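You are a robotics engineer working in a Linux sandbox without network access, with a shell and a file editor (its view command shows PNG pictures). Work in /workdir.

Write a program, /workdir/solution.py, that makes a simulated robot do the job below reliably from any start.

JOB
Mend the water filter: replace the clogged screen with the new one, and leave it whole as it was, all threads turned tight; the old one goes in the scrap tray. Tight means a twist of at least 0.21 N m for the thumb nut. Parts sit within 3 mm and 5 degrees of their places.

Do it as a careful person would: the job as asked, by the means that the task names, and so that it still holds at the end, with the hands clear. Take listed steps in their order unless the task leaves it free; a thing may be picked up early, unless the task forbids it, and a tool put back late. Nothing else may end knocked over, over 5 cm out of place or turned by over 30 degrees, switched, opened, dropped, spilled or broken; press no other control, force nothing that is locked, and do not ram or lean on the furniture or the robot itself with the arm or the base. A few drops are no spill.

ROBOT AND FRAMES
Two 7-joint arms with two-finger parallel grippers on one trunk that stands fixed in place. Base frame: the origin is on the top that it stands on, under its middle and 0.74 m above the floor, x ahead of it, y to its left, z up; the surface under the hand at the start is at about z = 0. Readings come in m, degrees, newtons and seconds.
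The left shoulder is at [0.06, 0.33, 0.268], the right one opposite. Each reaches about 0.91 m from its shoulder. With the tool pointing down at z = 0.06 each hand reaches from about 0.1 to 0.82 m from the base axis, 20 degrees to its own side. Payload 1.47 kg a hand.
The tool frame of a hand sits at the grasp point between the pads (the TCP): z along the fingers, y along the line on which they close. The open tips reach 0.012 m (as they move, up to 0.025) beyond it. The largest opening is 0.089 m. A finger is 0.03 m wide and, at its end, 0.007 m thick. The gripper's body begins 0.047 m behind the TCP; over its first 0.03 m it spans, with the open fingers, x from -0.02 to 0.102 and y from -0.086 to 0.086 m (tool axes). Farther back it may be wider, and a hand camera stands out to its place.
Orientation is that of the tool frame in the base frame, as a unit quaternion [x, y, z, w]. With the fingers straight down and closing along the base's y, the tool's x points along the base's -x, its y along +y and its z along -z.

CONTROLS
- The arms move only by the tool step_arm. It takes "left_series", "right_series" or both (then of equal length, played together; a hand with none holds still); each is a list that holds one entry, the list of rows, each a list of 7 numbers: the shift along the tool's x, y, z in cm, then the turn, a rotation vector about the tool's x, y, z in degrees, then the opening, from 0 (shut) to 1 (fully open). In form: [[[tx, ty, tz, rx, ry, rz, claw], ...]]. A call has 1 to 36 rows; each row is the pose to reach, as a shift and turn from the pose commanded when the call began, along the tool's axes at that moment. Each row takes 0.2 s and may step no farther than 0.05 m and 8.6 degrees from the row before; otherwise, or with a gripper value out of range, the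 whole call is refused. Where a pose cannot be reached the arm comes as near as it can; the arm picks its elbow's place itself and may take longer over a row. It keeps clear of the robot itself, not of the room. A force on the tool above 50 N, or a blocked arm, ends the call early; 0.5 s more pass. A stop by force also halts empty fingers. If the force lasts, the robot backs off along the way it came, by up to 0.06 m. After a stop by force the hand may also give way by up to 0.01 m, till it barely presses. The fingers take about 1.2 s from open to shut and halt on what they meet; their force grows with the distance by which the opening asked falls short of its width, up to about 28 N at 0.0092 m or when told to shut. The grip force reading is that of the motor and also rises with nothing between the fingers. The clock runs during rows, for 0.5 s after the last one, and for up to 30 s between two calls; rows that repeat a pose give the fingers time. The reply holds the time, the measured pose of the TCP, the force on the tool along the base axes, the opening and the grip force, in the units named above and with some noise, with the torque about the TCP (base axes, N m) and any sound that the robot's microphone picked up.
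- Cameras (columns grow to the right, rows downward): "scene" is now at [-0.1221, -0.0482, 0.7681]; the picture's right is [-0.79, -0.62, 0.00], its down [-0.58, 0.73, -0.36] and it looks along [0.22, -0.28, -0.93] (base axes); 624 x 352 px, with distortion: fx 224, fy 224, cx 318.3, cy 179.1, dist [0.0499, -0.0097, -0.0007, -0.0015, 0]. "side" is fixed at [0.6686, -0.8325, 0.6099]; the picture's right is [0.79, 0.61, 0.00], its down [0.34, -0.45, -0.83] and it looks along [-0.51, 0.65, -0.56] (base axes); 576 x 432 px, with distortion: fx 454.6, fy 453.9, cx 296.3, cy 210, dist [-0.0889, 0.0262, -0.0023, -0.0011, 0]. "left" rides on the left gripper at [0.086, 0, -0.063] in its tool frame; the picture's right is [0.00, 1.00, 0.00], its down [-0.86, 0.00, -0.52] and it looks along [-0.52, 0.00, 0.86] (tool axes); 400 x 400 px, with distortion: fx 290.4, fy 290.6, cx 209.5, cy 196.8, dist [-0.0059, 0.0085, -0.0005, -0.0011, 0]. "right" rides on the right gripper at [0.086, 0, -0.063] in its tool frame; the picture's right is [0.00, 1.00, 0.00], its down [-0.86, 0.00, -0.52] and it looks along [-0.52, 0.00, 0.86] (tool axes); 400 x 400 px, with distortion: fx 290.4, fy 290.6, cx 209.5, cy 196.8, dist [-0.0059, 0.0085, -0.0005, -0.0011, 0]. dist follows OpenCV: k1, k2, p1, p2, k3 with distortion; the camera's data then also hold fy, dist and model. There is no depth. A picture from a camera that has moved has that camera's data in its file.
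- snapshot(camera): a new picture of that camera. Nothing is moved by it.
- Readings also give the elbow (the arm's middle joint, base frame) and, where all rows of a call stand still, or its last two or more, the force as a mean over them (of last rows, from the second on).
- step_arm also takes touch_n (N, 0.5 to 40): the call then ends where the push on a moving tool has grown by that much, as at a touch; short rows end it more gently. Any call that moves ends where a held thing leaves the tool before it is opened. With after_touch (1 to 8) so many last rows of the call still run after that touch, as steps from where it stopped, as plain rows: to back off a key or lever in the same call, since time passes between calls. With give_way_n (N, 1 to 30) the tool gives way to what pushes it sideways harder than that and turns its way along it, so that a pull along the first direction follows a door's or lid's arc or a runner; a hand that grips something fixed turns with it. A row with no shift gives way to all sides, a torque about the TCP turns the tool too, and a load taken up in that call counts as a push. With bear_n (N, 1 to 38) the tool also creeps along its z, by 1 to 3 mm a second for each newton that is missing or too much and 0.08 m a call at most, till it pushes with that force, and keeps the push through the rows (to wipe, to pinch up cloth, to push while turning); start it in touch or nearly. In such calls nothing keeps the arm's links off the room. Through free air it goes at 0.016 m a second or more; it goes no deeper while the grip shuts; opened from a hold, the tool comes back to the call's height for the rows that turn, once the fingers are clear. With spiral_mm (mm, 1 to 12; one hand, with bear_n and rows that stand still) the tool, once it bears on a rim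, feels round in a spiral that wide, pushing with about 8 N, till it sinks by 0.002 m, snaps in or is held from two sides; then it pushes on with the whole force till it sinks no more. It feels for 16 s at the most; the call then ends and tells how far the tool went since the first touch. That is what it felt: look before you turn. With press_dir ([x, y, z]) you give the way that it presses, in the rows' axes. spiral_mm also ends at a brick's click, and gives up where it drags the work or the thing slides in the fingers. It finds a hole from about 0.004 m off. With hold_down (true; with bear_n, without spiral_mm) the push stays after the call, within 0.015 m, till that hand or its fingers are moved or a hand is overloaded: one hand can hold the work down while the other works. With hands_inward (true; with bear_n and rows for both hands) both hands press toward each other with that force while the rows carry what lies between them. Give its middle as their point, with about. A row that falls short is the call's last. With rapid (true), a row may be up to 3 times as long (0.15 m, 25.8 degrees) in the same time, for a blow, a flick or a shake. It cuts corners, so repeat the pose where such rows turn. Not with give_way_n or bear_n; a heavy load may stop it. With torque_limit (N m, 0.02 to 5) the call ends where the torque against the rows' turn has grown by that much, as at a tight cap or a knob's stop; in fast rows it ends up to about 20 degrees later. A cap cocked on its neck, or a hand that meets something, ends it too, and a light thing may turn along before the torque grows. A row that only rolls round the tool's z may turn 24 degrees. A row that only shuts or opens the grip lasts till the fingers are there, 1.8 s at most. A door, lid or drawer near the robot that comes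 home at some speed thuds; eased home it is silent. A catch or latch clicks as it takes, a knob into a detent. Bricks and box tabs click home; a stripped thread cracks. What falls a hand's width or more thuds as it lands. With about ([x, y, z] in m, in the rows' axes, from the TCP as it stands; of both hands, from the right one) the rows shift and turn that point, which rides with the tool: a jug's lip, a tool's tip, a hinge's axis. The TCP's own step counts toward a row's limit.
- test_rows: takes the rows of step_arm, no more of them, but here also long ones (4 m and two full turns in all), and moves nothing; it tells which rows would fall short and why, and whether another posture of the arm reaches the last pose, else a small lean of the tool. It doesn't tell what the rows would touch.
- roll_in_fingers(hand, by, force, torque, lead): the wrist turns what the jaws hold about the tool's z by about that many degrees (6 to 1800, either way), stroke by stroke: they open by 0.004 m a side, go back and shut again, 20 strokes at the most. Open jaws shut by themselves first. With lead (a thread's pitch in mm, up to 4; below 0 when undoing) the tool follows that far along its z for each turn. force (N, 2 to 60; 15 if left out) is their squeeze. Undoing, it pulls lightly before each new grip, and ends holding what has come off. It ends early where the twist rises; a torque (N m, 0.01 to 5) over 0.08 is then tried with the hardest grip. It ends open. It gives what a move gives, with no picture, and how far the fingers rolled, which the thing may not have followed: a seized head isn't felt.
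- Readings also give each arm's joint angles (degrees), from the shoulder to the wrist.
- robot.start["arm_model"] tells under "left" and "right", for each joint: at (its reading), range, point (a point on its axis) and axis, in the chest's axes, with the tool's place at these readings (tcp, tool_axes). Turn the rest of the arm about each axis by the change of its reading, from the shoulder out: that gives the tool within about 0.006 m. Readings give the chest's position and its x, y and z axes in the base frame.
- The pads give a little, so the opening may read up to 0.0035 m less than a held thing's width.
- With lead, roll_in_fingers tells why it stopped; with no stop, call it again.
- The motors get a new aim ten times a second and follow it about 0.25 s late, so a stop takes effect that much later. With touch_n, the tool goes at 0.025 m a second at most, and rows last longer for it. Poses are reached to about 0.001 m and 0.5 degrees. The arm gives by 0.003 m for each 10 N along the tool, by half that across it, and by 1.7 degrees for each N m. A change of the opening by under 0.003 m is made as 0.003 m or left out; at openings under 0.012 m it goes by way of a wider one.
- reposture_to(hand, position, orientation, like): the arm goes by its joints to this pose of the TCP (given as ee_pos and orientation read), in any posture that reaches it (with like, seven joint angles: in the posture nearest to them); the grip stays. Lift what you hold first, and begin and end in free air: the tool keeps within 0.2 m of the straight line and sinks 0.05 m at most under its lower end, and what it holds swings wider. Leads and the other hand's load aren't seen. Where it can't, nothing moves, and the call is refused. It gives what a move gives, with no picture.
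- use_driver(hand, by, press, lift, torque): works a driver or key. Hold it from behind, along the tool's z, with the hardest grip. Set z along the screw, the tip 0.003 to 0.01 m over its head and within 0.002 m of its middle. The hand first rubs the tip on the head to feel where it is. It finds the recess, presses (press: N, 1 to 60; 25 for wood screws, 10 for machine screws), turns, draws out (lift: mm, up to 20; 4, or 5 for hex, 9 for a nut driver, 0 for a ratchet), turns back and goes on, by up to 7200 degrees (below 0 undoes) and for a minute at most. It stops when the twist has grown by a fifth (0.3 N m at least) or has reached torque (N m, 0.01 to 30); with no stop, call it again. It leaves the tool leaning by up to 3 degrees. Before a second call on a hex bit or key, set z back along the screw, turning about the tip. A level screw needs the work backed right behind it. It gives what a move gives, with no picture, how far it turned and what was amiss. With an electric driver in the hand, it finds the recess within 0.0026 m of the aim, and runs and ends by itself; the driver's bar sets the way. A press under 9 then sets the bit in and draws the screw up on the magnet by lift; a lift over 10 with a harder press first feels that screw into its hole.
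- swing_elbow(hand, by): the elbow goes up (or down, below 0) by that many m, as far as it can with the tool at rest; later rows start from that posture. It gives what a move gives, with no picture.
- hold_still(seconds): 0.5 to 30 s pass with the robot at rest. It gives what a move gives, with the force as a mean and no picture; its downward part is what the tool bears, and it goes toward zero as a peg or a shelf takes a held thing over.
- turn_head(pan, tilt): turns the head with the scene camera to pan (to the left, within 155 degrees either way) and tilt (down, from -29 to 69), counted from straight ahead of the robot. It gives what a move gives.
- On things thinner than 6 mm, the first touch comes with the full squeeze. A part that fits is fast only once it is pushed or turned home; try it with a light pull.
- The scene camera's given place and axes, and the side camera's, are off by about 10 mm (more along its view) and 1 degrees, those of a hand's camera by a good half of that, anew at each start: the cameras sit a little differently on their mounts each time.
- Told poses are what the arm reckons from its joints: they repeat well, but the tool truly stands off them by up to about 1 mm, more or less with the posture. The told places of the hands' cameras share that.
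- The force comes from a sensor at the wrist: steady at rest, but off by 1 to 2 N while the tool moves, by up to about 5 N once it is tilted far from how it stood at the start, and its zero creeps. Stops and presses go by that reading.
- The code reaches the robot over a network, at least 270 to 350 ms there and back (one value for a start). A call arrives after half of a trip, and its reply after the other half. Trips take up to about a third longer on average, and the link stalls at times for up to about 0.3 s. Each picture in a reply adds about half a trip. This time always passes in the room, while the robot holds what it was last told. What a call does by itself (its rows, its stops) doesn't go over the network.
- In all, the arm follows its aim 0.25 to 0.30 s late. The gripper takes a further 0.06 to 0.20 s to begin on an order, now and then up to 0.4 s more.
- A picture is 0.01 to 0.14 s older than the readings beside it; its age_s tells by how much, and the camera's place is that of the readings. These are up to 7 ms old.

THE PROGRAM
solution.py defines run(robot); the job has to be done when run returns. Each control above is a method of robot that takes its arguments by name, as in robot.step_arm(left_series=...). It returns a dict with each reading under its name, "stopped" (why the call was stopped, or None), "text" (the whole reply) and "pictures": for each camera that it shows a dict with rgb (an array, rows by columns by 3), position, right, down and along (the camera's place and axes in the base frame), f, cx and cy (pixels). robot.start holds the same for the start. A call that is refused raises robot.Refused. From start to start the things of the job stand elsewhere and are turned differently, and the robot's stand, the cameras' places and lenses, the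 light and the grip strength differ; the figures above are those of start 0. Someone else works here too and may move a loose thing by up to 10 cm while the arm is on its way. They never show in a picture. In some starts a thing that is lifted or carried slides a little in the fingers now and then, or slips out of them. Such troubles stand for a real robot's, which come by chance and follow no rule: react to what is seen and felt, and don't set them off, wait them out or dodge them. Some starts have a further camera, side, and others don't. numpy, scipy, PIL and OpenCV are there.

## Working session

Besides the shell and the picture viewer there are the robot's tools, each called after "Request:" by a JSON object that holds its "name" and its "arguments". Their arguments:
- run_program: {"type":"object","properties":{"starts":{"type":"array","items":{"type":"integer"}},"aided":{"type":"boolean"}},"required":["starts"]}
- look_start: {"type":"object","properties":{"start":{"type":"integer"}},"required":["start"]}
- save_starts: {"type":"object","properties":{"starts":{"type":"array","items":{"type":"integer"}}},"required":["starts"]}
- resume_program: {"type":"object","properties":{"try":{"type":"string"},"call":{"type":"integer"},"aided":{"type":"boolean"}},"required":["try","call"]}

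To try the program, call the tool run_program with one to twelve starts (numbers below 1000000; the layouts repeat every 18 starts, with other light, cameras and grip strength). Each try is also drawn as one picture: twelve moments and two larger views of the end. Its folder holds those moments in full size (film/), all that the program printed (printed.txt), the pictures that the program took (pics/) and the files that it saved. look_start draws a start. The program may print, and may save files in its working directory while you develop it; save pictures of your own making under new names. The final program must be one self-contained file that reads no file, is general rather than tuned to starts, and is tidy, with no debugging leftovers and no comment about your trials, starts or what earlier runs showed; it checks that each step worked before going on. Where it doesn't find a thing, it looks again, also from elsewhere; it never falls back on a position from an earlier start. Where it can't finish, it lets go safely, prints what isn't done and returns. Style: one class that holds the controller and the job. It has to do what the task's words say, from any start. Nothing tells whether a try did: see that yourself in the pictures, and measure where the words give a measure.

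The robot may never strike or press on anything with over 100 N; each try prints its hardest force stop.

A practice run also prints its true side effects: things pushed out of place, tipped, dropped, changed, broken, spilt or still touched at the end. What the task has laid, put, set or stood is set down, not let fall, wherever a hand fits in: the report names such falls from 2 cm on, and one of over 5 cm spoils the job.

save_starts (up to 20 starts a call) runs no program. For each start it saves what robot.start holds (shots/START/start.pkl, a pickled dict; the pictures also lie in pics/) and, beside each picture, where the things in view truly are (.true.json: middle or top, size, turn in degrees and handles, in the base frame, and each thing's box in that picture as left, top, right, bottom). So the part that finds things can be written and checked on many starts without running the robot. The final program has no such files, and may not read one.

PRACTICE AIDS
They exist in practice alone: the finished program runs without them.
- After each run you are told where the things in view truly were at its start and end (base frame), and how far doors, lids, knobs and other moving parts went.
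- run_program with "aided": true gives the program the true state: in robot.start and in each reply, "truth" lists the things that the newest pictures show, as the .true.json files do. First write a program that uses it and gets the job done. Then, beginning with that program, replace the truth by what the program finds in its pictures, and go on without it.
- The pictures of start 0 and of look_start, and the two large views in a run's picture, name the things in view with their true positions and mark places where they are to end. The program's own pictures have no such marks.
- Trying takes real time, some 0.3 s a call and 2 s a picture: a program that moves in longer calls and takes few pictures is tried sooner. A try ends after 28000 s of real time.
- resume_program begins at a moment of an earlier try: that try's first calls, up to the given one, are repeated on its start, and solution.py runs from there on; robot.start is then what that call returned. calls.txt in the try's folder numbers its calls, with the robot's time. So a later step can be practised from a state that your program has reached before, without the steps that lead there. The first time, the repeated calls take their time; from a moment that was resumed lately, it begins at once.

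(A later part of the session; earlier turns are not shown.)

View /tmp/m.png

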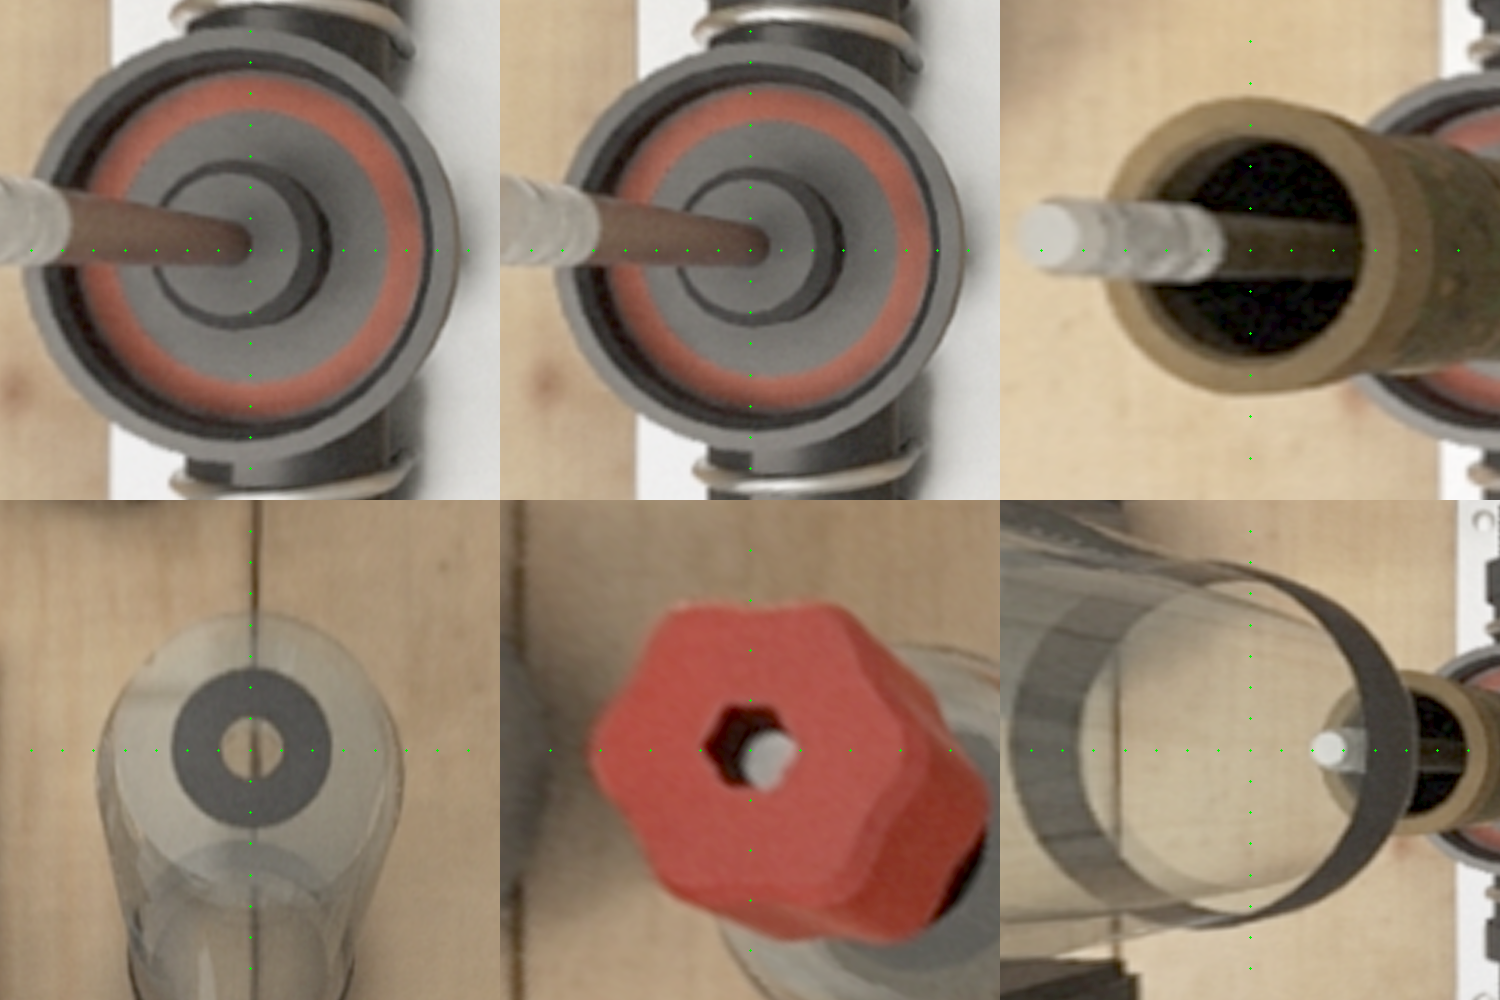

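```bash
cd /workdir; cat > dev/aided.py <<'E'
import numpy as np, cv2, pickle
from scipy.spatial.transform import Rotation as Rot

SHOULDER = {"left": np.array([0.06, 0.33]), "right": np.array([0.06, -0.33])}
UP = np.array([0, 0, 1.0])
def wrap(a): return (a + 180) % 360 - 180
def unit(a): return np.array([np.cos(np.radians(a)), np.sin(np.radians(a))])
def down(yaw):
    c, s = unit(yaw)
    return np.array([[c, s, 0], [s, -c, 0], [0, 0, -1.0]])
def yaw_of(R): return np.degrees(np.arctan2(R[1, 0] + R[0, 1], R[0, 0] - R[1, 1]))
def bearing(hand, p):
    d = np.asarray(p)[:2] - SHOULDER[hand]
    return np.degrees(np.arctan2(d[1], d[0]))
def angle(A, B): return np.degrees(Rot.from_matrix(A.T @ B).magnitude())
class Lost(Exception): pass

class Job:
    def __init__(self, robot):
        self.robot = robot; self.state = dict(robot.start); self.T = {}
        self.aim = {h: self.pose(h) for h in SHOULDER}
        self.claw = {h: 1.0 for h in SHOULDER}; self.n = 0; self.part = None
        self.note(robot.start)
    def note(self, r, tag=None):
        self.state.update(r)
        for t in r.get('truth', []):
            if 'centre' in t or t['name'] not in self.T: self.T[t['name']] = dict(t, centre=t.get('centre', t.get('top')))
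        if tag:
            h = self.hand; s = self.state
            x = [l[:110] for l in r['text'].split('\n') if not l.startswith(('left_', 'right_', 'chest', 'head', 'clock')) and 'joints allow' not in l]
            q = ''
            if self.part:
                p, R = self.pose(h); t = self.T[self.part]; q = f"in {np.round(R.T @ (t['centre'] - p) * 1000)} tilt {t['tilt']} c {t['centre']} yaw {t['yaw']}"
            print(tag, s['clock'], s[h + '_ee_pos'], 'yaw %.0f' % yaw_of(self.pose(h)[1]), 'F', s[h + '_wrist_force'], 'Tz', s[h + '_torque'][2], 'w', s[h + '_gripper_width'], s[h + '_grasp_force'], 'j7', s[h + '_joint angles'][6], q, *x)
        return r
    def pose(self, h): return np.array(self.state[h + "_ee_pos"]), Rot.from_quat(self.state[h + "_orientation"]).as_matrix()
    def rows(self, h, poses):
        p0, R0 = self.aim[h]
        return [[*(R0.T @ (p - p0) * 100).tolist(), *Rot.from_matrix(R0.T @ R).as_rotvec(degrees=True).tolist(), self.claw[h]] for p, R in poses]
    def play(self, h, poses, tag='go', **kw):
        for i in range(0, len(poses), 36):
            chunk = poses[i:i + 36]; p0, R0 = self.aim[h]
            r = self.note(self.robot.step_arm(**{h + "_series": [self.rows(h, chunk)]}, **kw), tag)
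            p, R = self.pose(h); pa, Ra = chunk[-1]
            self.aim[h] = (p if np.linalg.norm(p - p0) > 0.001 else pa, R if angle(R0, Ra) > 1 or angle(R, Ra) > 1 else Ra)
            if self.part and self.claw[h] == 0 and self.state[h + '_gripper_width'] < 0.02 or (r['stopped'] and 'left the' in r['stopped']): raise Lost()
            if r['stopped']: return False
        return np.linalg.norm(p - pa) < 0.002
    def line(self, h, p, step=0.02, **kw):
        p0, R = self.aim[h]; p = np.array(p); n = max(1, int(np.ceil(np.linalg.norm(p - p0) / step)))
        return self.play(h, [(p0 + (p - p0) * min(k, n) / n, R) for k in range(1, n + 3)], **kw)
    def z(self, z, step=0.02, **kw): return self.line(self.hand, [*self.aim[self.hand][0][:2], z], step, **kw)
    def swing(self, h, p, yaw):
        p0, R0 = self.aim[h]; p = np.array(p); y0 = yaw_of(R0)
        j7 = self.state[h + '_joint angles'][6] * (1 if h == 'left' else -1)
        b0, b1 = bearing(h, p0), bearing(h, p)
        a = np.array([b0, np.linalg.norm(p0[:2] - SHOULDER[h]), p0[2], b0 + j7 + wrap(y0 - b0 - j7)])
        b = np.array([b1, np.linalg.norm(p[:2] - SHOULDER[h]), p[2], b1 + wrap(yaw - b1)])
        t0 = Rot.from_matrix(down(y0).T @ R0).as_rotvec()
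        n = max(1, int(np.ceil(max(np.linalg.norm(p - p0) / 0.025, abs(b[3] - a[3]) / 7))))
        ps = []
        for k in range(1, n + 3):
            u = min(k, n) / n; c = a + (b - a) * u
            ps.append((np.array([*(SHOULDER[h] + c[1] * unit(c[0])), c[2]]), down(c[3]) @ Rot.from_rotvec(t0 * (1 - u)).as_matrix()))
        return self.play(h, ps)
    def grip(self, w):
        h = self.hand; self.claw[h] = min(1.0, w / 0.0889); self.play(h, [self.aim[h]] * 2, 'grip')
    def snap(self, name, cam=None):
        r = self.note(self.robot.snapshot(camera=cam or self.hand)); self.n += 1
        d = {k: v for k, v in self.state.items() if k != 'arm_model'}; d['T'] = self.T; d['hand'] = self.hand
        pickle.dump(d, open(f'{self.n:03d}_{name}.pkl', 'wb'))
    def spot(self, others):
        T = self.T; g = np.stack(np.meshgrid(np.arange(0.1, 0.5, 0.005), np.arange(-0.5, 0.5, 0.005)), -1).reshape(-1, 2)
        def box(c, yaw, half):
            q = np.abs((g - c[:2]) @ np.column_stack([unit(yaw), unit(yaw + 90)])) - half
            return np.linalg.norm(np.maximum(q, 0), axis=1)
        d = np.min([box(self.N, self.fyaw, [0.085, 0.037]), box(T['scrap tray']['centre'], T['scrap tray']['yaw'], 0.065), box(T['leaflet']['centre'], T['leaflet']['yaw'], [0.21, 0.097]), np.linalg.norm(g, axis=1) - 0.09] + [np.linalg.norm(g - o[:2], axis=1) - 0.03 for o in others], 0)
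        r = np.linalg.norm(g - SHOULDER[self.hand], axis=1)
        s = np.minimum(d, 0.06) - 0.1 * np.linalg.norm(g - self.N, axis=1) - (r < 0.23) - (r > 0.5)
        print('spot', g[s.argmax()], d[s.argmax()]); return g[s.argmax()]
    def away(self, p):
        T = self.T; n = unit(T['leaflet']['yaw'] + 90); b = bearing(self.hand, p)
        if np.linalg.norm(p[:2]) < 0.19: y = np.degrees(np.arctan2(p[1], p[0]))
        elif (np.array(T['leaflet']['centre'][:2]) - p[:2]) @ n < 0.19: y = T['leaflet']['yaw'] - 90
        else: y = b
        return b + np.clip(wrap(y - b), -85, 85)
    def put(self, xy, z, name):
        h = self.hand
        self.swing(h, [*xy, 0.21], self.away(xy)); self.snap('held_' + name)
        self.z(z + 0.012); self.snap('held_' + name)
        self.z(z - 0.006, 0.0015, touch_n=2.5)
        self.grip(self.state[h + '_gripper_width'] + 0.02); self.part = None
        self.z(z + 0.06); self.snap('see_' + name)
        self.z(0.21); self.grip(1)
    def pick(self, part, z, w, name):
        h = self.hand
        for k in range(3):
            xy = np.array(self.T[part]['centre'][:2])
            self.swing(h, [*xy, 0.21], self.away(xy)); self.snap('far_' + name)
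            self.z(z + 0.05); self.snap('see_' + name)
            if np.linalg.norm(self.T[part]['centre'][:2] - xy) < 0.003: break
            print('MOVED', self.T[part]); self.z(0.21)
        self.grip(w); self.line(h, [*xy, z], 0.005, touch_n=6); self.part = part; self.grip(0)
        self.snap('held_' + name); self.z(0.21)
        self.swing(h, [*self.N, 0.21], self.y); self.snap('held_' + name)
    def over(self, z, **kw):
        off = np.array(self.T[self.part]['centre'][:2]) - self.N
        xy = self.N if np.abs(off).max() < 0.0015 else self.pose(self.hand)[0][:2] - off
        return self.line(self.hand, [*xy, z], **kw)
    def run(self):
        T = self.T; N = self.N = np.array(T['thumb nut']['centre'][:2]); self.fyaw = T['thumb nut']['yaw']
        h = self.hand = 'left' if N[1] > 0 else 'right'; o = 'right' if h == 'left' else 'left'
        y = self.y = bearing(h, N); sg = 1 if o == 'left' else -1
        b = bearing(o, self.aim[o][0]); nrm = self.fyaw + 90
        park = -sg * 30 if abs(nrm) > 20 else sg * 30
        self.swing(o, [*(SHOULDER[o] + (0.2 if abs(nrm) > 20 else 0.38) * unit(park)), 0.42], park)
        if self.aim[h][0][2] < 0.34: self.z(0.35)
        for dy, off, z in ((120, 0.0, 0.33), (0, 0.06, 0.33), (-120, 0, 0.33), (-90, 0, 0.19), (0, 0.05, 0.22), (0, 0, 0.17), (90, 0, 0.19)):
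            self.swing(h, [*(N + off * unit(y)), z], y + dy * sg); self.snap('cal')
        self.snap('scene', 'scene')
        self.swing(h, [*N, 0.18], y - 72); self.grip(0.045)
        self.line(h, [*N, 0.146], 0.005, touch_n=6)
        self.part = 'thumb nut'; self.grip(0); self.snap('held_nut')
        for k in range(5):
            r = self.note(self.robot.roll_in_fingers(hand=h, by=-1800, force=25, lead=-1.25, torque=1.0), 'roll')
            if r['stopped']: break
        self.aim[h] = self.pose(h)
        self.z(0.175, 0.004); self.snap('held_nut'); self.z(0.21)
        new = np.array(T['new screen']['centre'])
        B = self.spot([new]); A = self.spot([new, B])
        self.put(A, 0.029, 'nut')
        for part, name, w in (('filter bowl', 'bowl', 0.08), ('clogged screen', 'old', 0.06)):
            self.swing(h, [*N, 0.21], y); self.z(0.16); self.snap('on_' + name); self.grip(w)
            self.line(h, [*N, 0.103], 0.005, touch_n=6); self.part = part; self.grip(0); self.snap('held_' + name)
            self.z(0.13, 0.004); self.z(0.21, 0.01); self.snap('held_' + name)
            if name == 'bowl': self.put(B, 0.055, name)
            else: self.put(np.array(T['scrap tray']['centre'][:2]), 0.059, name)
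        self.swing(h, [*N, 0.21], y); self.snap('on_none')
        for part, name, w in (('new screen', 'new', 0.06), ('filter bowl', 'bowl', 0.08)):
            self.pick(part, 0.055, w, name)
            self.over(0.125, step=0.005, touch_n=5); self.snap('held_' + name)
            self.over(0.098, step=0.002, touch_n=4)
            if self.pose(h)[0][2] > 0.1045: self.play(h, [self.aim[h]] * 10, 'spiral', bear_n=10, spiral_mm=4)
            self.play(h, [self.aim[h]] * 8, 'bear', bear_n=10)
            self.grip(w); self.part = None; self.z(0.16); self.snap('on_' + name); self.z(0.21); self.grip(1)
        self.pick('thumb nut', 0.028, 0.05, 'nut')
        self.swing(h, [*N, 0.19], y + 72); self.over(0.17); self.snap('held_nut')
        self.over(0.15, step=0.0015, touch_n=3)
        self.play(h, [self.aim[h]] * 8, 'bear', bear_n=4)
        for k in range(5):
            r = self.note(self.robot.roll_in_fingers(hand=h, by=1800, force=25, lead=1.25, torque=0.35), 'roll')
            if r['stopped']: break
        self.aim[h] = self.pose(h); self.grip(0.05)
        self.z(0.17); self.snap('on_nut'); self.z(0.25)

def run(robot):
    j = Job(robot)
    try: j.run()
    except Lost:
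        print('LOST', j.part); j.snap('lost')
        j.note(robot.hold_still(seconds=3), 'wait'); j.snap('lost'); j.snap('lostscene', 'scene'); j.note(robot.hold_still(seconds=10), 'wait')
    print('.\n' * 1500)
E
sed -i "s/    print('.\\\\n' \* 1500)/    print(' ' * 3000)/" dev/aided.py; tail -2 dev/aided.py; cp dev/aided.py solution.py
```

```text
        j.note(robot.hold_still(seconds=3), 'wait'); j.snap('lost'); j.snap('lostscene', 'scene'); j.note(robot.hold_still(seconds=10), 'wait')
    print(' ' * 3000)
```

Request:
{"name": "run_program", "arguments": {"starts": [6,0], "aided": true}}

```text
start 6: the program ran to its end; ended at 606 s after 144 calls; force stops 0; side effects: none; picture: runs/006_start6/film.png
truly, at the start (base frame, m): new screen middle [0.364, 0.168, 0.031], turned -67.0 degrees; filter bowl middle [0.205, 0.065, 0.083], turned -90.0 degrees; thumb nut middle [0.205, 0.065, 0.128], turned -90.0 degrees; clogged screen middle [0.205, 0.065, 0.079], turned -90.0 degrees; scrap tray top [0.254, -0.144, 0.004], turned -69.0 degrees; leaflet middle [0.51, -0.035, 0.133], turned -90.0 degrees; scrap tray middle [0.254, -0.144, 0.015], turned -69.0 degrees
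truly, at the end (base frame, m): new screen middle [0.206, 0.065, 0.079], turned -16.0 degrees; filter bowl middle [0.206, 0.064, 0.083], turned -90.0 degrees; thumb nut middle [0.205, 0.065, 0.128], turned -135.0 degrees; clogged screen middle [0.254, -0.145, 0.035], turned -96.0 degrees; scrap tray top [0.254, -0.144, 0.004], turned -69.0 degrees; scrap tray middle [0.254, -0.144, 0.015], turned -69.0 degrees; leaflet middle [0.51, -0.035, 0.133], turned -90.0 degrees

start 0: the program ran to its end; ended at 625 s after 148 calls; force stops 0; side effects: none; picture: runs/006_start0/film.png
truly, at the start (base frame, m): new screen middle [0.248, -0.092, 0.031], turned -126.0 degrees; filter bowl middle [0.24, -0.233, 0.083], turned -45.0 degrees; thumb nut middle [0.24, -0.233, 0.128], turned -45.0 degrees; clogged screen middle [0.24, -0.233, 0.079], turned -45.0 degrees; scrap tray top [0.441, -0.352, 0.004], turned -61.0 degrees; leaflet middle [0.364, 0.064, 0.133], turned -35.0 degrees; scrap tray middle [0.441, -0.352, 0.015], turned -61.0 degrees
truly, at the end (base frame, m): new screen middle [0.241, -0.233, 0.079], turned -149.0 degrees; filter bowl middle [0.241, -0.233, 0.083], turned 41.0 degrees; thumb nut middle [0.24, -0.233, 0.128], turned -84.0 degrees; clogged screen middle [0.442, -0.352, 0.035], turned -77.0 degrees; scrap tray top [0.441, -0.352, 0.004], turned -61.0 degrees; scrap tray middle [0.441, -0.352, 0.015], turned -61.0 degrees; leaflet middle [0.364, 0.064, 0.133], turned -35.0 degrees
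```

```bash
cd /workdir; grep -v '^go.*j7 [-0-9.]* $' runs/006_start0/printed.txt | grep 'roll\|bear\|spiral\|stopped\|short\|spot\|MOVED\|sound' | cut -c1-290; du -sh runs/006_start0; df -h /workdir | tail -1
```

```text
roll 125.1 [0.24, -0.234, 0.1503] yaw -114 F [0.0, 0.2, 0.0] Tz 0.0 w 0.0488 0.1 j7 -175.2 in [-1.  0. 19.] tilt 0 c [0.24, -0.233, 0.131] yaw -115.0 fingers rolled: -1010.0 strokes: 6
roll 188.4 [0.2403, -0.2335, 0.1529] yaw -113 F [-0.1, 0.2, -0.2] Tz 0.01 w 0.0488 0.1 j7 -175.3 in [-0.  0. 19.] tilt 0 c [0.24, -0.233, 0.134] yaw -114.0 fingers rolled: -720.0 strokes: 5
roll 235.3 [0.2399, -0.2345, 0.1602] yaw -113 F [-0.1, 0.2, -0.2] Tz 0.01 w 0.0328 28.2 j7 -172.1 in [-0.  0. 20.] tilt 1 c [0.24, -0.234, 0.14] yaw 66.0 fingers rolled: -540.0 strokes: 4 stopped: it has come off its thread and is still held
spot [ 0.31  -0.165] 0.060580735803743894
spot [ 0.375 -0.23 ] 0.06115185508794392
go 254.3 [0.3759, -0.2302, 0.0296] yaw 18 F [-0.1, -0.1, 0.4] Tz 0.02 w 0.0328 28.2 j7 0.9 in [ 0. -0. 20.] tilt 0 c [0.376, -0.23, 0.01] yaw -163.0 stopped in row 10 (right hand): the force on the tool changed by as much as was asked; the commanded pose now 
go 290.4 [0.3094, -0.165, 0.0555] yaw 33 F [-0.2, -0.2, 0.4] Tz 0.01 w 0.0503 27.1 j7 12.2 in [ 0.  0. 21.] tilt 0 c [0.31, -0.165, 0.035] yaw -41.0 stopped in row 10 (right hand): the force on the tool changed by as much as was asked; the commanded pose now 
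go 327.1 [0.4413, -0.3517, 0.0588] yaw -3 F [-0.4, 0.2, 0.5] Tz 0.01 w 0.0347 28.3 j7 -4.9 in [ 1.  0. 24.] tilt 0 c [0.442, -0.352, 0.035] yaw -77.0 stopped in row 10 (right hand): the force on the tool changed by as much as was asked; the commanded pose now 
go 367.5 [0.2404, -0.2332, 0.1031] yaw 28 F [-0.3, 0.1, 0.6] Tz 0.01 w 0.0359 27.7 j7 18.9 in [-0. -0. 24.] tilt 0 c [0.24, -0.233, 0.079] yaw -149.0 stopped in row 13 (right hand): the force on the tool changed by as much as was asked; the commanded pose now 
bear 370.0 [0.2413, -0.233, 0.1032] yaw 28 F [-2.7, 0.1, 9.4] Tz 0.05 w 0.0359 28.0 j7 18.8 in [-0. -0. 24.] tilt 0 c [0.241, -0.233, 0.079] yaw -150.0
MOVED {'name': 'filter bowl', 'centre': [0.36, -0.142, 0.035], 'size': [0.055, 0.055, 0.07], 'yaw': -41.0, 'tilt': 0, 'foot_top_z': [0.0, 0.07]}
go 417.2 [0.2402, -0.2326, 0.1032] yaw 28 F [-0.1, 0.2, 0.7] Tz 0.0 w 0.0507 27.4 j7 22.9 in [-0.  0. 20.] tilt 0 c [0.24, -0.233, 0.083] yaw 41.0 stopped in row 13 (right hand): the force on the tool changed by as much as was asked; the commanded pose now 
bear 419.6 [0.2411, -0.2323, 0.1032] yaw 28 F [-1.5, -2.7, 8.9] Tz 0.04 w 0.0503 26.9 j7 22.9 in [ 0. -0. 20.] tilt 0 c [0.241, -0.232, 0.083] yaw 41.0
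go 456.4 [0.2401, -0.2329, 0.1538] yaw 100 F [1.3, 0.2, -0.3] Tz 0.0 w 0.0328 27.8 j7 -34.7 in [-0. -0. 19.] tilt 0 c [0.24, -0.233, 0.135] yaw -80.0 stopped in row 12 (right hand): the force on the tool changed by as much as was asked; the commanded pose now 
bear 458.9 [0.2401, -0.2329, 0.1537] yaw 100 F [-0.9, -0.4, 3.2] Tz -0.02 w 0.0328 28.0 j7 -34.8 in [-0. -0. 19.] tilt 0 c [0.24, -0.233, 0.135] yaw -80.0
roll 528.0 [0.2405, -0.2336, 0.1503] yaw -161 F [-0.2, 0.3, -0.1] Tz -0.01 w 0.0488 0.0 j7 156.1 in [ 0.  1. 19.] tilt 0 c [0.24, -0.233, 0.131] yaw -161.0 fingers rolled: 1160.0 strokes: 7
roll 593.9 [0.2401, -0.2328, 0.1473] yaw -161 F [-0.1, 0.6, -0.2] Tz 0.0 w 0.0488 0.1 j7 155.0 in [ 0. -0. 19.] tilt 0 c [0.24, -0.233, 0.128] yaw 19.0 fingers rolled: 900.0 strokes: 6
roll 619.5 [0.2404, -0.2334, 0.1453] yaw -97 F [-0.1, 0.4, -0.1] Tz 0.0 w 0.0488 0.0 j7 101.7 in [-0.  0. 17.] tilt 0 c [0.24, -0.233, 0.128] yaw -84.0 fingers rolled: 91.0 strokes: 3 stopped: the twist at the wrist rose to the torque asked for
37M	runs/006_start0
/dev/vda        252G  1.6G   80G   2% /
```

Request:
{"name": "run_program", "arguments": {"starts": [1,2,4,5,7,9,10,11,12,13], "aided": true}}

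```text
start 1: the program ran to its end; ended at 639 s after 144 calls; force stops 0; side effects: none; picture: runs/007_start1/film.png
truly, at the start (base frame, m): new screen middle [0.082, 0.121, 0.031], turned -163.0 degrees; filter bowl middle [0.205, 0.165, 0.083], turned -90.0 degrees; thumb nut middle [0.205, 0.165, 0.128], turned -90.0 degrees; clogged screen middle [0.205, 0.165, 0.079], turned -90.0 degrees; scrap tray top [0.177, -0.018, 0.004], turned -82.0 degrees; leaflet middle [0.486, 0.127, 0.133], turned -79.0 degrees; scrap tray middle [0.177, -0.018, 0.015], turned -82.0 degrees
truly, at the end (base frame, m): new screen middle [0.205, 0.164, 0.079], turned 147.0 degrees; filter bowl middle [0.205, 0.164, 0.083], turned -90.0 degrees; thumb nut middle [0.205, 0.165, 0.128], turned -138.0 degrees; clogged screen middle [0.178, -0.018, 0.035], turned -48.0 degrees; scrap tray top [0.177, -0.018, 0.004], turned -82.0 degrees; scrap tray middle [0.177, -0.018, 0.015], turned -82.0 degrees; leaflet middle [0.486, 0.127, 0.133], turned -79.0 degrees

start 2: the program crashed; ended at 318 s after 74 calls; force stops 0; side effects: filter clogged is still touched; picture: runs/007_start2/film.png
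truly, at the start (base frame, m): new screen middle [0.095, 0.086, 0.031], turned -38.0 degrees; filter bowl middle [0.205, 0.065, 0.083], turned -90.0 degrees; thumb nut middle [0.205, 0.065, 0.128], turned -90.0 degrees; clogged screen middle [0.205, 0.065, 0.079], turned -90.0 degrees; scrap tray top [0.117, -0.168, 0.004], turned -111.0 degrees; leaflet middle [0.545, 0.022, 0.133], turned -95.0 degrees
truly, at the end (base frame, m): new screen middle [0.095, 0.086, 0.031], turned -38.0 degrees; filter bowl middle [0.305, 0.064, 0.035], turned -76.0 degrees; thumb nut middle [0.303, -0.024, 0.01], turned 170.0 degrees; clogged screen middle [0.123, -0.158, 0.183], turned -111.0 degrees; scrap tray top [0.117, -0.168, 0.004], turned -111.0 degrees; scrap tray middle [0.117, -0.168, 0.015], turned -111.0 degrees
9, 0.186] yaw -111.0 left hand out of reach, approached as far as the arm can: row 10 (row 10: the arm would meet the other arm; sh
go 314.1 [0.1236, -0.158, 0.207] yaw -82 F [-0.4, 0.8, -1.0] Tz 0.02 w 0.036 27.4 j7 7.5 in [-0.  0. 24.] tilt 0 c [0.123, -0.158, 0.183] yaw -111.0 left hand out of reach, approached as far as the arm can: row 1 (row 1: the arm would meet the other arm; shor
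go 315.9 [0.1236, -0.158, 0.2069] yaw -82 F [-0.4, 0.8, -0.9] Tz 0.02 w 0.036 27.3 j7 7.5 in [-0.  0. 24.] tilt 0 c [0.123, -0.158, 0.183] yaw -111.0 left hand out of reach, approached as far as the arm can: row 3 (row 3: the arm would meet the other arm; shor
go 317.2 [0.1236, -0.158, 0.2069] yaw -82 F [-0.4, 0.9, -1.0] Tz 0.02 w 0.036 28.3 j7 7.5 in [-0.  0. 24.] tilt 0 c [0.123, -0.158, 0.183] yaw -111.0 left hand out of reach, approached as far as the arm can: row 2 (row 2: the arm would meet the other arm; shor
Traceback (most recent call last):
  File "solution.py", line 158, in run
    try: j.run()
         ~~~~~^^
  File "solution.py", line 137, in run
    else: self.put(np.array(T['scrap tray']['centre'][:2]), 0.059, name)
          ~~~~~~~~^^^^^^^^^^^^^^^^^^^^^^^^^^^^^^^^^^^^^^^^^^^^^^^^^^^^^^
  File "solution.py", line 91, in put
    self.z(z - 0.006, 0.0015, touch_n=2.5)
    ~~~~~~^^^^^^^^^^^^^^^^^^^^^^^^^^^^^^^^
  File "solution.py", line 52, in z
    def z(self, z, step=0.02, **kw): return self.line(self.hand, [*self.aim[self.hand][0][:2], z], step, **kw)
                                            ~~~~~~~~~^^^^^^^^^^^^^^^^^^^^^^^^^^^^^^^^^^^^^^^^^^^^^^^^^^^^^^^^^
  File "solution.py", line 51, in line
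    return self.play(h, [(p0 + (p - p0) * min(k, n) / n, R) for k in range(1, n + 3)], **kw)
           ~~~~~~~~~^^^^^^^^^^^^^^^^^^^^^^^^^^^^^^^^^^^^^^^^^^^^^^^^^^^^^^^^^^^^^^^^^^^^^^^^
  File "solution.py", line 43, in play
    r = self.note(self.robot.step_arm(**{h + "_series": [self.rows(h, chunk)]}, **kw), tag)
                  ~~~~~~~~~~~~~~~~~~~^^^^^^^^^^^^^^^^^^^^^^^^^^^^^^^^^^^^^^^^^^^^^^^^
Refused: row 1 steps farther than a row can; nothing moved

start 4: the program ran to its end; ended at 664 s after 150 calls; force stops 0; side effects: none; picture: runs/007_start4/film.png
truly, at the start (base frame, m): new screen middle [0.091, -0.066, 0.031], turned -67.0 degrees; filter bowl middle [0.24, -0.163, 0.083], turned -45.0 degrees; thumb nut middle [0.24, -0.163, 0.128], turned -45.0 degrees; clogged screen middle [0.24, -0.163, 0.079], turned -45.0 degrees; scrap tray top [0.443, -0.311, 0.004], turned -32.0 degrees; leaflet middle [0.462, 0.018, 0.133], turned -38.0 degrees; scrap tray middle [0.443, -0.311, 0.015], turned -32.0 degrees
truly, at the end (base frame, m): new screen middle [0.241, -0.163, 0.079], turned -22.0 degrees; filter bowl middle [0.24, -0.163, 0.083], turned 168.0 degrees; thumb nut middle [0.24, -0.163, 0.128], turned -90.0 degrees; clogged screen middle [0.443, -0.31, 0.035], turned -85.0 degrees; scrap tray top [0.443, -0.311, 0.004], turned -32.0 degrees; leaflet middle [0.462, 0.018, 0.133], turned -38.0 degrees; scrap tray middle [0.443, -0.311, 0.015], turned -32.0 degrees

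start 5: the program ran to its end; ended at 630 s after 145 calls; force stops 0; side effects: none; picture: runs/007_start5/film.png
truly, at the start (base frame, m): new screen middle [0.403, 0.366, 0.031], turned -159.0 degrees; filter bowl middle [0.262, 0.184, 0.083], turned -135.0 degrees; thumb nut middle [0.262, 0.184, 0.128], turned -135.0 degrees; clogged screen middle [0.262, 0.184, 0.079], turned -135.0 degrees; scrap tray top [0.068, 0.133, 0.004], turned -142.0 degrees; leaflet middle [0.504, 0.105, 0.133], turned -151.0 degrees
truly, at the end (base frame, m): new screen middle [0.262, 0.184, 0.079], turned 159.0 degrees; filter bowl middle [0.262, 0.183, 0.083], turned -136.0 degrees; thumb nut middle [0.262, 0.184, 0.128], turned 96.0 degrees; clogged screen middle [0.068, 0.134, 0.035], turned -103.0 degrees; scrap tray top [0.068, 0.133, 0.004], turned -142.0 degrees; leaflet middle [0.504, 0.105, 0.133], turned -151.0 degrees; scrap tray middle [0.068, 0.133, 0.015], turned -142.0 degrees

start 7: the program ran to its end; ended at 452 s after 133 calls; force stops 0; side effects: none; picture: runs/007_start7/film.png
truly, at the start (base frame, m): new screen middle [0.101, -0.056, 0.031], turned 43.0 degrees; filter bowl middle [0.24, -0.233, 0.083], turned -45.0 degrees; thumb nut middle [0.24, -0.233, 0.128], turned -45.0 degrees; clogged screen middle [0.24, -0.233, 0.079], turned -45.0 degrees; scrap tray top [0.299, -0.415, 0.004], turned -4.0 degrees; leaflet middle [0.333, 0.043, 0.133], turned -29.0 degrees; scrap tray middle [0.299, -0.415, 0.015], turned -4.0 degrees
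truly, at the end (base frame, m): new screen middle [0.241, -0.233, 0.079], turned 74.0 degrees; filter bowl middle [0.241, -0.233, 0.083], turned -46.0 degrees; thumb nut middle [0.269, -0.163, 0.01], turned 142.0 degrees; clogged screen middle [0.3, -0.416, 0.035], turned -93.0 degrees; scrap tray top [0.299, -0.415, 0.004], turned -4.0 degrees; leaflet middle [0.333, 0.043, 0.133], turned -29.0 degrees; scrap tray middle [0.299, -0.415, 0.015], turned -4.0 degrees

start 9: the program ran to its end; ended at 629 s after 144 calls; force stops 0; side effects: none; picture: runs/007_start9/film.png
truly, at the start (base frame, m): new screen middle [0.11, -0.077, 0.031], turned -124.0 degrees; filter bowl middle [0.24, -0.163, 0.083], turned -45.0 degrees; thumb nut middle [0.24, -0.163, 0.128], turned -45.0 degrees; clogged screen middle [0.24, -0.163, 0.079], turned -45.0 degrees; scrap tray top [0.39, -0.346, 0.004], turned -16.0 degrees; leaflet middle [0.485, -0.053, 0.133], turned -34.0 degrees; scrap tray middle [0.39, -0.346, 0.015], turned -16.0 degrees
truly, at the end (base frame, m): new screen middle [0.241, -0.163, 0.079], turned -75.0 degrees; filter bowl middle [0.241, -0.163, 0.083], turned -45.0 degrees; thumb nut middle [0.24, -0.163, 0.128], turned -85.0 degrees; clogged screen middle [0.391, -0.347, 0.035], turned -90.0 degrees; scrap tray top [0.39, -0.346, 0.004], turned -16.0 degrees; leaflet middle [0.485, -0.053, 0.133], turned -34.0 degrees; scrap tray middle [0.39, -0.346, 0.015], turned -16.0 degrees

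start 10: the program ran to its end; ended at 641 s after 145 calls; force stops 0; side effects: none; picture: runs/007_start10/film.png
truly, at the start (base frame, m): new screen middle [0.267, 0.262, 0.031], turned 118.0 degrees; filter bowl middle [0.191, 0.113, 0.083], turned -135.0 degrees; thumb nut middle [0.191, 0.113, 0.128], turned -135.0 degrees; clogged screen middle [0.191, 0.113, 0.079], turned -135.0 degrees; scrap tray top [0.13, -0.101, 0.004], turned -143.0 degrees; leaflet middle [0.411, 0.06, 0.133], turned -128.0 degrees
truly, at the end (base frame, m): new screen middle [0.191, 0.113, 0.079], turned 77.0 degrees; filter bowl middle [0.19, 0.113, 0.083], turned -134.0 degrees; thumb nut middle [0.191, 0.113, 0.128], turned 178.0 degrees; clogged screen middle [0.13, -0.1, 0.035], turned -114.0 degrees; scrap tray top [0.13, -0.101, 0.004], turned -143.0 degrees; leaflet middle [0.411, 0.06, 0.133], turned -128.0 degrees; scrap tray middle [0.13, -0.101, 0.015], turned -143.0 degrees

start 11: the program ran to its end; ended at 628 s after 143 calls; force stops 0; side effects: none; picture: runs/007_start11/film.png
truly, at the start (base frame, m): new screen middle [0.147, 0.02, 0.031], turned 175.0 degrees; filter bowl middle [0.24, -0.163, 0.083], turned -45.0 degrees; thumb nut middle [0.24, -0.163, 0.128], turned -45.0 degrees; clogged screen middle [0.24, -0.163, 0.079], turned -45.0 degrees; scrap tray top [0.308, -0.372, 0.004], turned -76.0 degrees; leaflet middle [0.479, 0.009, 0.133], turned -32.0 degrees; scrap tray middle [0.308, -0.372, 0.015], turned -76.0 degrees
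truly, at the end (base frame, m): new screen middle [0.24, -0.163, 0.079], turned -151.0 degrees; filter bowl middle [0.241, -0.162, 0.083], turned -45.0 degrees; thumb nut middle [0.24, -0.163, 0.128], turned -94.0 degrees; clogged screen middle [0.309, -0.372, 0.035], turned -97.0 degrees; scrap tray top [0.308, -0.372, 0.004], turned -76.0 degrees; scrap tray middle [0.308, -0.372, 0.015], turned -76.0 degrees; leaflet middle [0.479, 0.009, 0.133], turned -32.0 degrees

start 12: the program ran to its end; ended at 616 s after 144 calls; force stops 0; side effects: none; picture: runs/007_start12/film.png
truly, at the start (base frame, m): new screen middle [0.35, -0.129, 0.031], turned 33.0 degrees; filter bowl middle [0.24, -0.163, 0.083], turned -45.0 degrees; thumb nut middle [0.24, -0.163, 0.128], turned -45.0 degrees; clogged screen middle [0.24, -0.163, 0.079], turned -45.0 degrees; scrap tray top [0.301, -0.323, 0.004], turned -67.0 degrees; leaflet middle [0.485, 0.045, 0.133], turned -53.0 degrees; scrap tray middle [0.301, -0.323, 0.015], turned -67.0 degrees
truly, at the end (base frame, m): new screen middle [0.241, -0.162, 0.079], turned 40.0 degrees; filter bowl middle [0.241, -0.162, 0.083], turned -44.0 degrees; thumb nut middle [0.24, -0.163, 0.128], turned -85.0 degrees; clogged screen middle [0.302, -0.323, 0.035], turned -87.0 degrees; scrap tray top [0.301, -0.323, 0.004], turned -67.0 degrees; scrap tray middle [0.301, -0.323, 0.015], turned -67.0 degrees; leaflet middle [0.485, 0.045, 0.133], turned -53.0 degrees

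start 13: the program ran to its end; ended at 626 s after 145 calls; force stops 0; side effects: none; picture: runs/007_start13/film.png
truly, at the start (base frame, m): new screen middle [0.217, 0.003, 0.031], turned -127.0 degrees; filter bowl middle [0.24, -0.233, 0.083], turned -45.0 degrees; thumb nut middle [0.24, -0.233, 0.128], turned -45.0 degrees; clogged screen middle [0.24, -0.233, 0.079], turned -45.0 degrees; scrap tray top [0.271, -0.409, 0.004], turned -11.0 degrees; leaflet middle [0.469, 0.022, 0.133], turned -37.0 degrees; scrap tray middle [0.271, -0.409, 0.015], turned -11.0 degrees
truly, at the end (base frame, m): new screen middle [0.241, -0.234, 0.079], turned 111.0 degrees; filter bowl middle [0.241, -0.233, 0.083], turned -46.0 degrees; thumb nut middle [0.24, -0.233, 0.128], turned -85.0 degrees; clogged screen middle [0.272, -0.408, 0.035], turned -94.0 degrees; scrap tray top [0.271, -0.409, 0.004], turned -11.0 degrees; scrap tray middle [0.271, -0.409, 0.015], turned -11.0 degrees; leaflet middle [0.469, 0.022, 0.133], turned -37.0 degrees
```

```bash
cd /workdir; grep -B7 -A3 LOST runs/007_start7/printed.txt | cut -c1-330; grep -H MOVED runs/007*/printed.txt | cut -c1-130; for i in 1 4 5 7 9 10 11 12 13; do echo $i $(grep -o 'in \[.*tilt [0-9]*' runs/007_start$i/printed.txt | python3 -c "
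import sys,re
for l in sys.stdin:
    v=[float(x) for x in re.findall(r'-?\d+',l)]
    if abs(v[0])>1 or v[3]>1 or v[2]>25: print(v,end='')
"); done;  grep -h 'spiral\|short' runs/007_start{1,4,5,7,9,10,11,12,13}/printed.txt | cut -c1-300; grep -h 'rose to' runs/007*/printed.txt | cut -c1-200
```

```text
go 420.0 [0.2397, -0.2326, 0.21] yaw 28 F [-0.3, 0.4, 0.4] Tz 0.01 w 0.0796 0.0 j7 13.8 
grip 421.6 [0.2397, -0.2326, 0.2098] yaw 28 F [-0.3, 0.4, 0.2] Tz 0.01 w 0.0886 0.1 j7 13.8 
go 424.7 [0.2464, -0.0998, 0.2099] yaw -34 F [-0.7, -0.1, 0.5] Tz 0.02 w 0.0886 0.0 j7 78.9 
go 427.9 [0.2464, -0.1003, 0.0781] yaw -34 F [-0.1, -0.1, 0.4] Tz 0.02 w 0.0886 0.0 j7 79.0 
grip 430.4 [0.2465, -0.1001, 0.0783] yaw -34 F [-0.3, 0.4, 0.1] Tz 0.01 w 0.0497 0.0 j7 79.2 
go 433.9 [0.2462, -0.0999, 0.0281] yaw -34 F [-0.6, 0.1, 0.4] Tz 0.02 w 0.0497 0.1 j7 81.3 
grip 435.9 [0.2463, -0.0998, 0.0282] yaw -34 F [-0.5, 0.2, 0.4] Tz 0.02 w 0.0 20.9 j7 81.3 in [54. 40. 18.] tilt 0 c [0.269, -0.163, 0.01] yaw 142.0
LOST thumb nut
wait 440.2 [0.2463, -0.0998, 0.0282] yaw -34 F [-0.5, 0.1, 0.3] Tz 0.02 w 0.0 21.6 j7 81.3 in [54. 40. 18.] tilt 0 c [0.269, -0.163, 0.01] yaw 142.0
wait 452.0 [0.2462, -0.0998, 0.0282] yaw -34 F [-0.3, 0.2, 0.4] Tz 0.03 w 0.0 21.2 j7 81.3 in [54. 40. 18.] tilt 0 c [0.269, -0.163, 0.01] yaw 142.0
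                                                                                                                                                                                                                                                                                                                                          
runs/007_start4/printed.txt:MOVED {'name': 'filter bowl', 'centre': [0.36, -0.12, 0.035], 'size': [0.055, 0.055, 0.07], 'yaw': -13
1 [0.0, 0.0, 42.0, 0.0][2.0, -1.0, 122.0, 0.0]
4 [2.0, -0.0, 20.0, 0.0][2.0, -1.0, 20.0, 0.0][2.0, -1.0, 20.0, 0.0][2.0, -0.0, 20.0, 0.0][2.0, -0.0, 20.0, 0.0][-1.0, 0.0, 42.0, 0.0][-0.0, 0.0, 122.0, 0.0]
5 [-0.0, -1.0, 34.0, 0.0][-0.0, -1.0, 42.0, 0.0][1.0, -1.0, 122.0, 0.0]
7 [54.0, 40.0, 18.0, 0.0][54.0, 40.0, 18.0, 0.0][54.0, 40.0, 18.0, 0.0]
9 [2.0, 1.0, 18.0, 0.0][2.0, 1.0, 20.0, 1.0][1.0, -0.0, 43.0, 0.0][2.0, 0.0, 122.0, 0.0]
10 [2.0, -0.0, 19.0, 1.0][-0.0, -0.0, 42.0, 0.0][0.0, -1.0, 122.0, 0.0]
11 [0.0, 1.0, 42.0, 0.0][1.0, 1.0, 122.0, 0.0]
12 [1.0, -0.0, 42.0, 0.0][1.0, -0.0, 122.0, 0.0]
13 [-2.0, -0.0, 24.0, 1.0][0.0, 0.0, 42.0, 0.0][-0.0, 0.0, 122.0, 0.0]
spiral 384.4 [0.2406, -0.1644, 0.1036] yaw 44 F [-0.6, 0.2, 0.6] Tz 0.01 w 0.0355 27.9 j7 17.6 in [ 0.  0. 25.] tilt 1 c [0.241, -0.164, 0.079] yaw -22.0 the right tool went since the first touch: [-0.0002, -0.0017, 0.0001] stopped in row 10 (right hand): it sank and bears again, or is held from two
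spiral 438.5 [0.2393, -0.1636, 0.1031] yaw 43 F [-0.5, 0.1, 1.0] Tz 0.03 w 0.0509 25.8 j7 17.7 in [ 2. -1. 20.] tilt 0 c [0.24, -0.162, 0.083] yaw -34.0 the right tool went since the first touch: [-0.0022, -0.0016, -0.0202] stopped in row 10 (right hand): it sank and bears again, or is held from two
spiral 406.7 [0.2618, 0.1837, 0.1032] yaw -36 F [-0.5, 0.6, 2.0] Tz 0.01 w 0.0512 27.1 j7 14.4 in [ 1.  0. 20.] tilt 0 c [0.262, 0.183, 0.083] yaw -135.0 the left tool went since the first touch: [-0.0009, 0.0001, -0.0197] stopped in row 10 (left hand): it sank and bears again, or is held from two s
spiral 369.2 [0.1899, 0.114, 0.1027] yaw -59 F [0.1, -0.2, 0.8] Tz 0.0 w 0.0347 28.5 j7 -18.5 in [-0. -0. 24.] tilt 0 c [0.19, 0.114, 0.079] yaw 77.0 the left tool went since the first touch: [-0.0012, 0.0015, -0.0097] stopped in row 10 (left hand): it sank and bears again, or is held from two sides
spiral 428.9 [0.1893, 0.1139, 0.1021] yaw -59 F [6.7, 1.7, 7.6] Tz 0.05 w 0.0505 27.0 j7 -17.9 in [ 1. -0. 19.] tilt 0 c [0.19, 0.113, 0.083] yaw -135.0 the left tool went since the first touch: [-0.0013, 0.0009, -0.0006]
spiral 378.8 [0.2425, -0.2344, 0.1035] yaw 28 F [-1.0, 0.8, -0.1] Tz -0.01 w 0.0355 28.2 j7 14.4 in [-1. -1. 25.] tilt 1 c [0.241, -0.234, 0.079] yaw 111.0 the right tool went since the first touch: [0.0007, -0.0018, 0.0002] stopped in row 10 (right hand): it sank and bears again, or is held from tw
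spiral 418.2 [0.241, -0.2336, 0.1034] yaw 28 F [-0.5, -0.1, 0.6] Tz -0.01 w 0.0503 27.5 j7 13.9 in [ 0. -0. 20.] tilt 0 c [0.241, -0.233, 0.083] yaw -46.0 the right tool went since the first touch: [0.0001, -0.0009, -0.0192] stopped in row 10 (right hand): it sank and bears again, or is held from tw
roll 633.2 [0.2047, 0.1651, 0.1447] yaw 177 F [-1.3, 0.2, -1.0] Tz -0.02 w 0.049 0.0 j7 -107.9 in [-0. -0. 17.] tilt 0 c [0.205, 0.165, 0.128] yaw -138.0 fingers rolled: 85.0 strokes: 3 stopped: the t
roll 636.0 [0.1907, 0.1135, 0.1481] yaw -166 F [-0.2, 0.0, 0.2] Tz 0.01 w 0.048 0.1 j7 -84.0 in [-0. -1. 20.] tilt 0 c [0.191, 0.113, 0.128] yaw 178.0 fingers rolled: 63.0 strokes: 3 stopped: the twis
roll 622.0 [0.2404, -0.1629, 0.1466] yaw -71 F [0.4, 0.0, -0.3] Tz 0.01 w 0.0484 0.0 j7 91.1 in [ 0.  1. 19.] tilt 0 c [0.24, -0.163, 0.128] yaw -94.0 fingers rolled: 83.0 strokes: 3 stopped: the twis
roll 610.2 [0.2398, -0.1618, 0.1461] yaw -69 F [-0.3, 1.1, -0.3] Tz 0.03 w 0.048 0.2 j7 89.5 in [ 1.  0. 18.] tilt 0 c [0.24, -0.163, 0.128] yaw -85.0 fingers rolled: 63.0 strokes: 3 stopped: the twis
roll 620.0 [0.2407, -0.2326, 0.1457] yaw -98 F [0.0, -0.2, -0.6] Tz -0.01 w 0.0488 0.0 j7 102.9 in [ 0.  1. 18.] tilt 0 c [0.24, -0.233, 0.128] yaw -85.0 fingers rolled: 68.0 strokes: 3 stopped: the t
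roll 658.2 [0.241, -0.1627, 0.1428] yaw 16 F [-0.4, 0.3, 0.3] Tz 0.01 w 0.0487 0.1 j7 18.1 in [-1.  0. 15.] tilt 0 c [0.24, -0.163, 0.128] yaw -90.0 fingers rolled: 251.0 strokes: 4 stopped: the twist
roll 623.3 [0.2613, 0.184, 0.1456] yaw -157 F [0.1, 0.4, 0.6] Tz -0.02 w 0.0479 0.0 j7 -101.4 in [-0. -0. 18.] tilt 0 c [0.262, 0.184, 0.128] yaw 96.0 fingers rolled: 300.0 strokes: 4 stopped: the twi
roll 623.1 [0.2401, -0.1618, 0.1461] yaw -69 F [0.1, -0.3, -0.9] Tz 0.02 w 0.0479 0.0 j7 89.0 in [ 1.  1. 18.] tilt 0 c [0.24, -0.163, 0.128] yaw -85.0 fingers rolled: 83.0 strokes: 3 stopped: the twi
```

```bash
cd /workdir; sed -i 's/else sg \* 30$/else sg * 95/; s/(0.2 if abs(nrm) > 20 else 0.38)/(0.22 if abs(nrm) > 20 else 0.33)/' dev/aided.py; grep -n "park" dev/aided.py; cp dev/aided.py solution.py
```

```text
115:        park = -sg * 30 if abs(nrm) > 20 else sg * 95
116:        self.swing(o, [*(SHOULDER[o] + (0.22 if abs(nrm) > 20 else 0.33) * unit(park)), 0.42], park)
```

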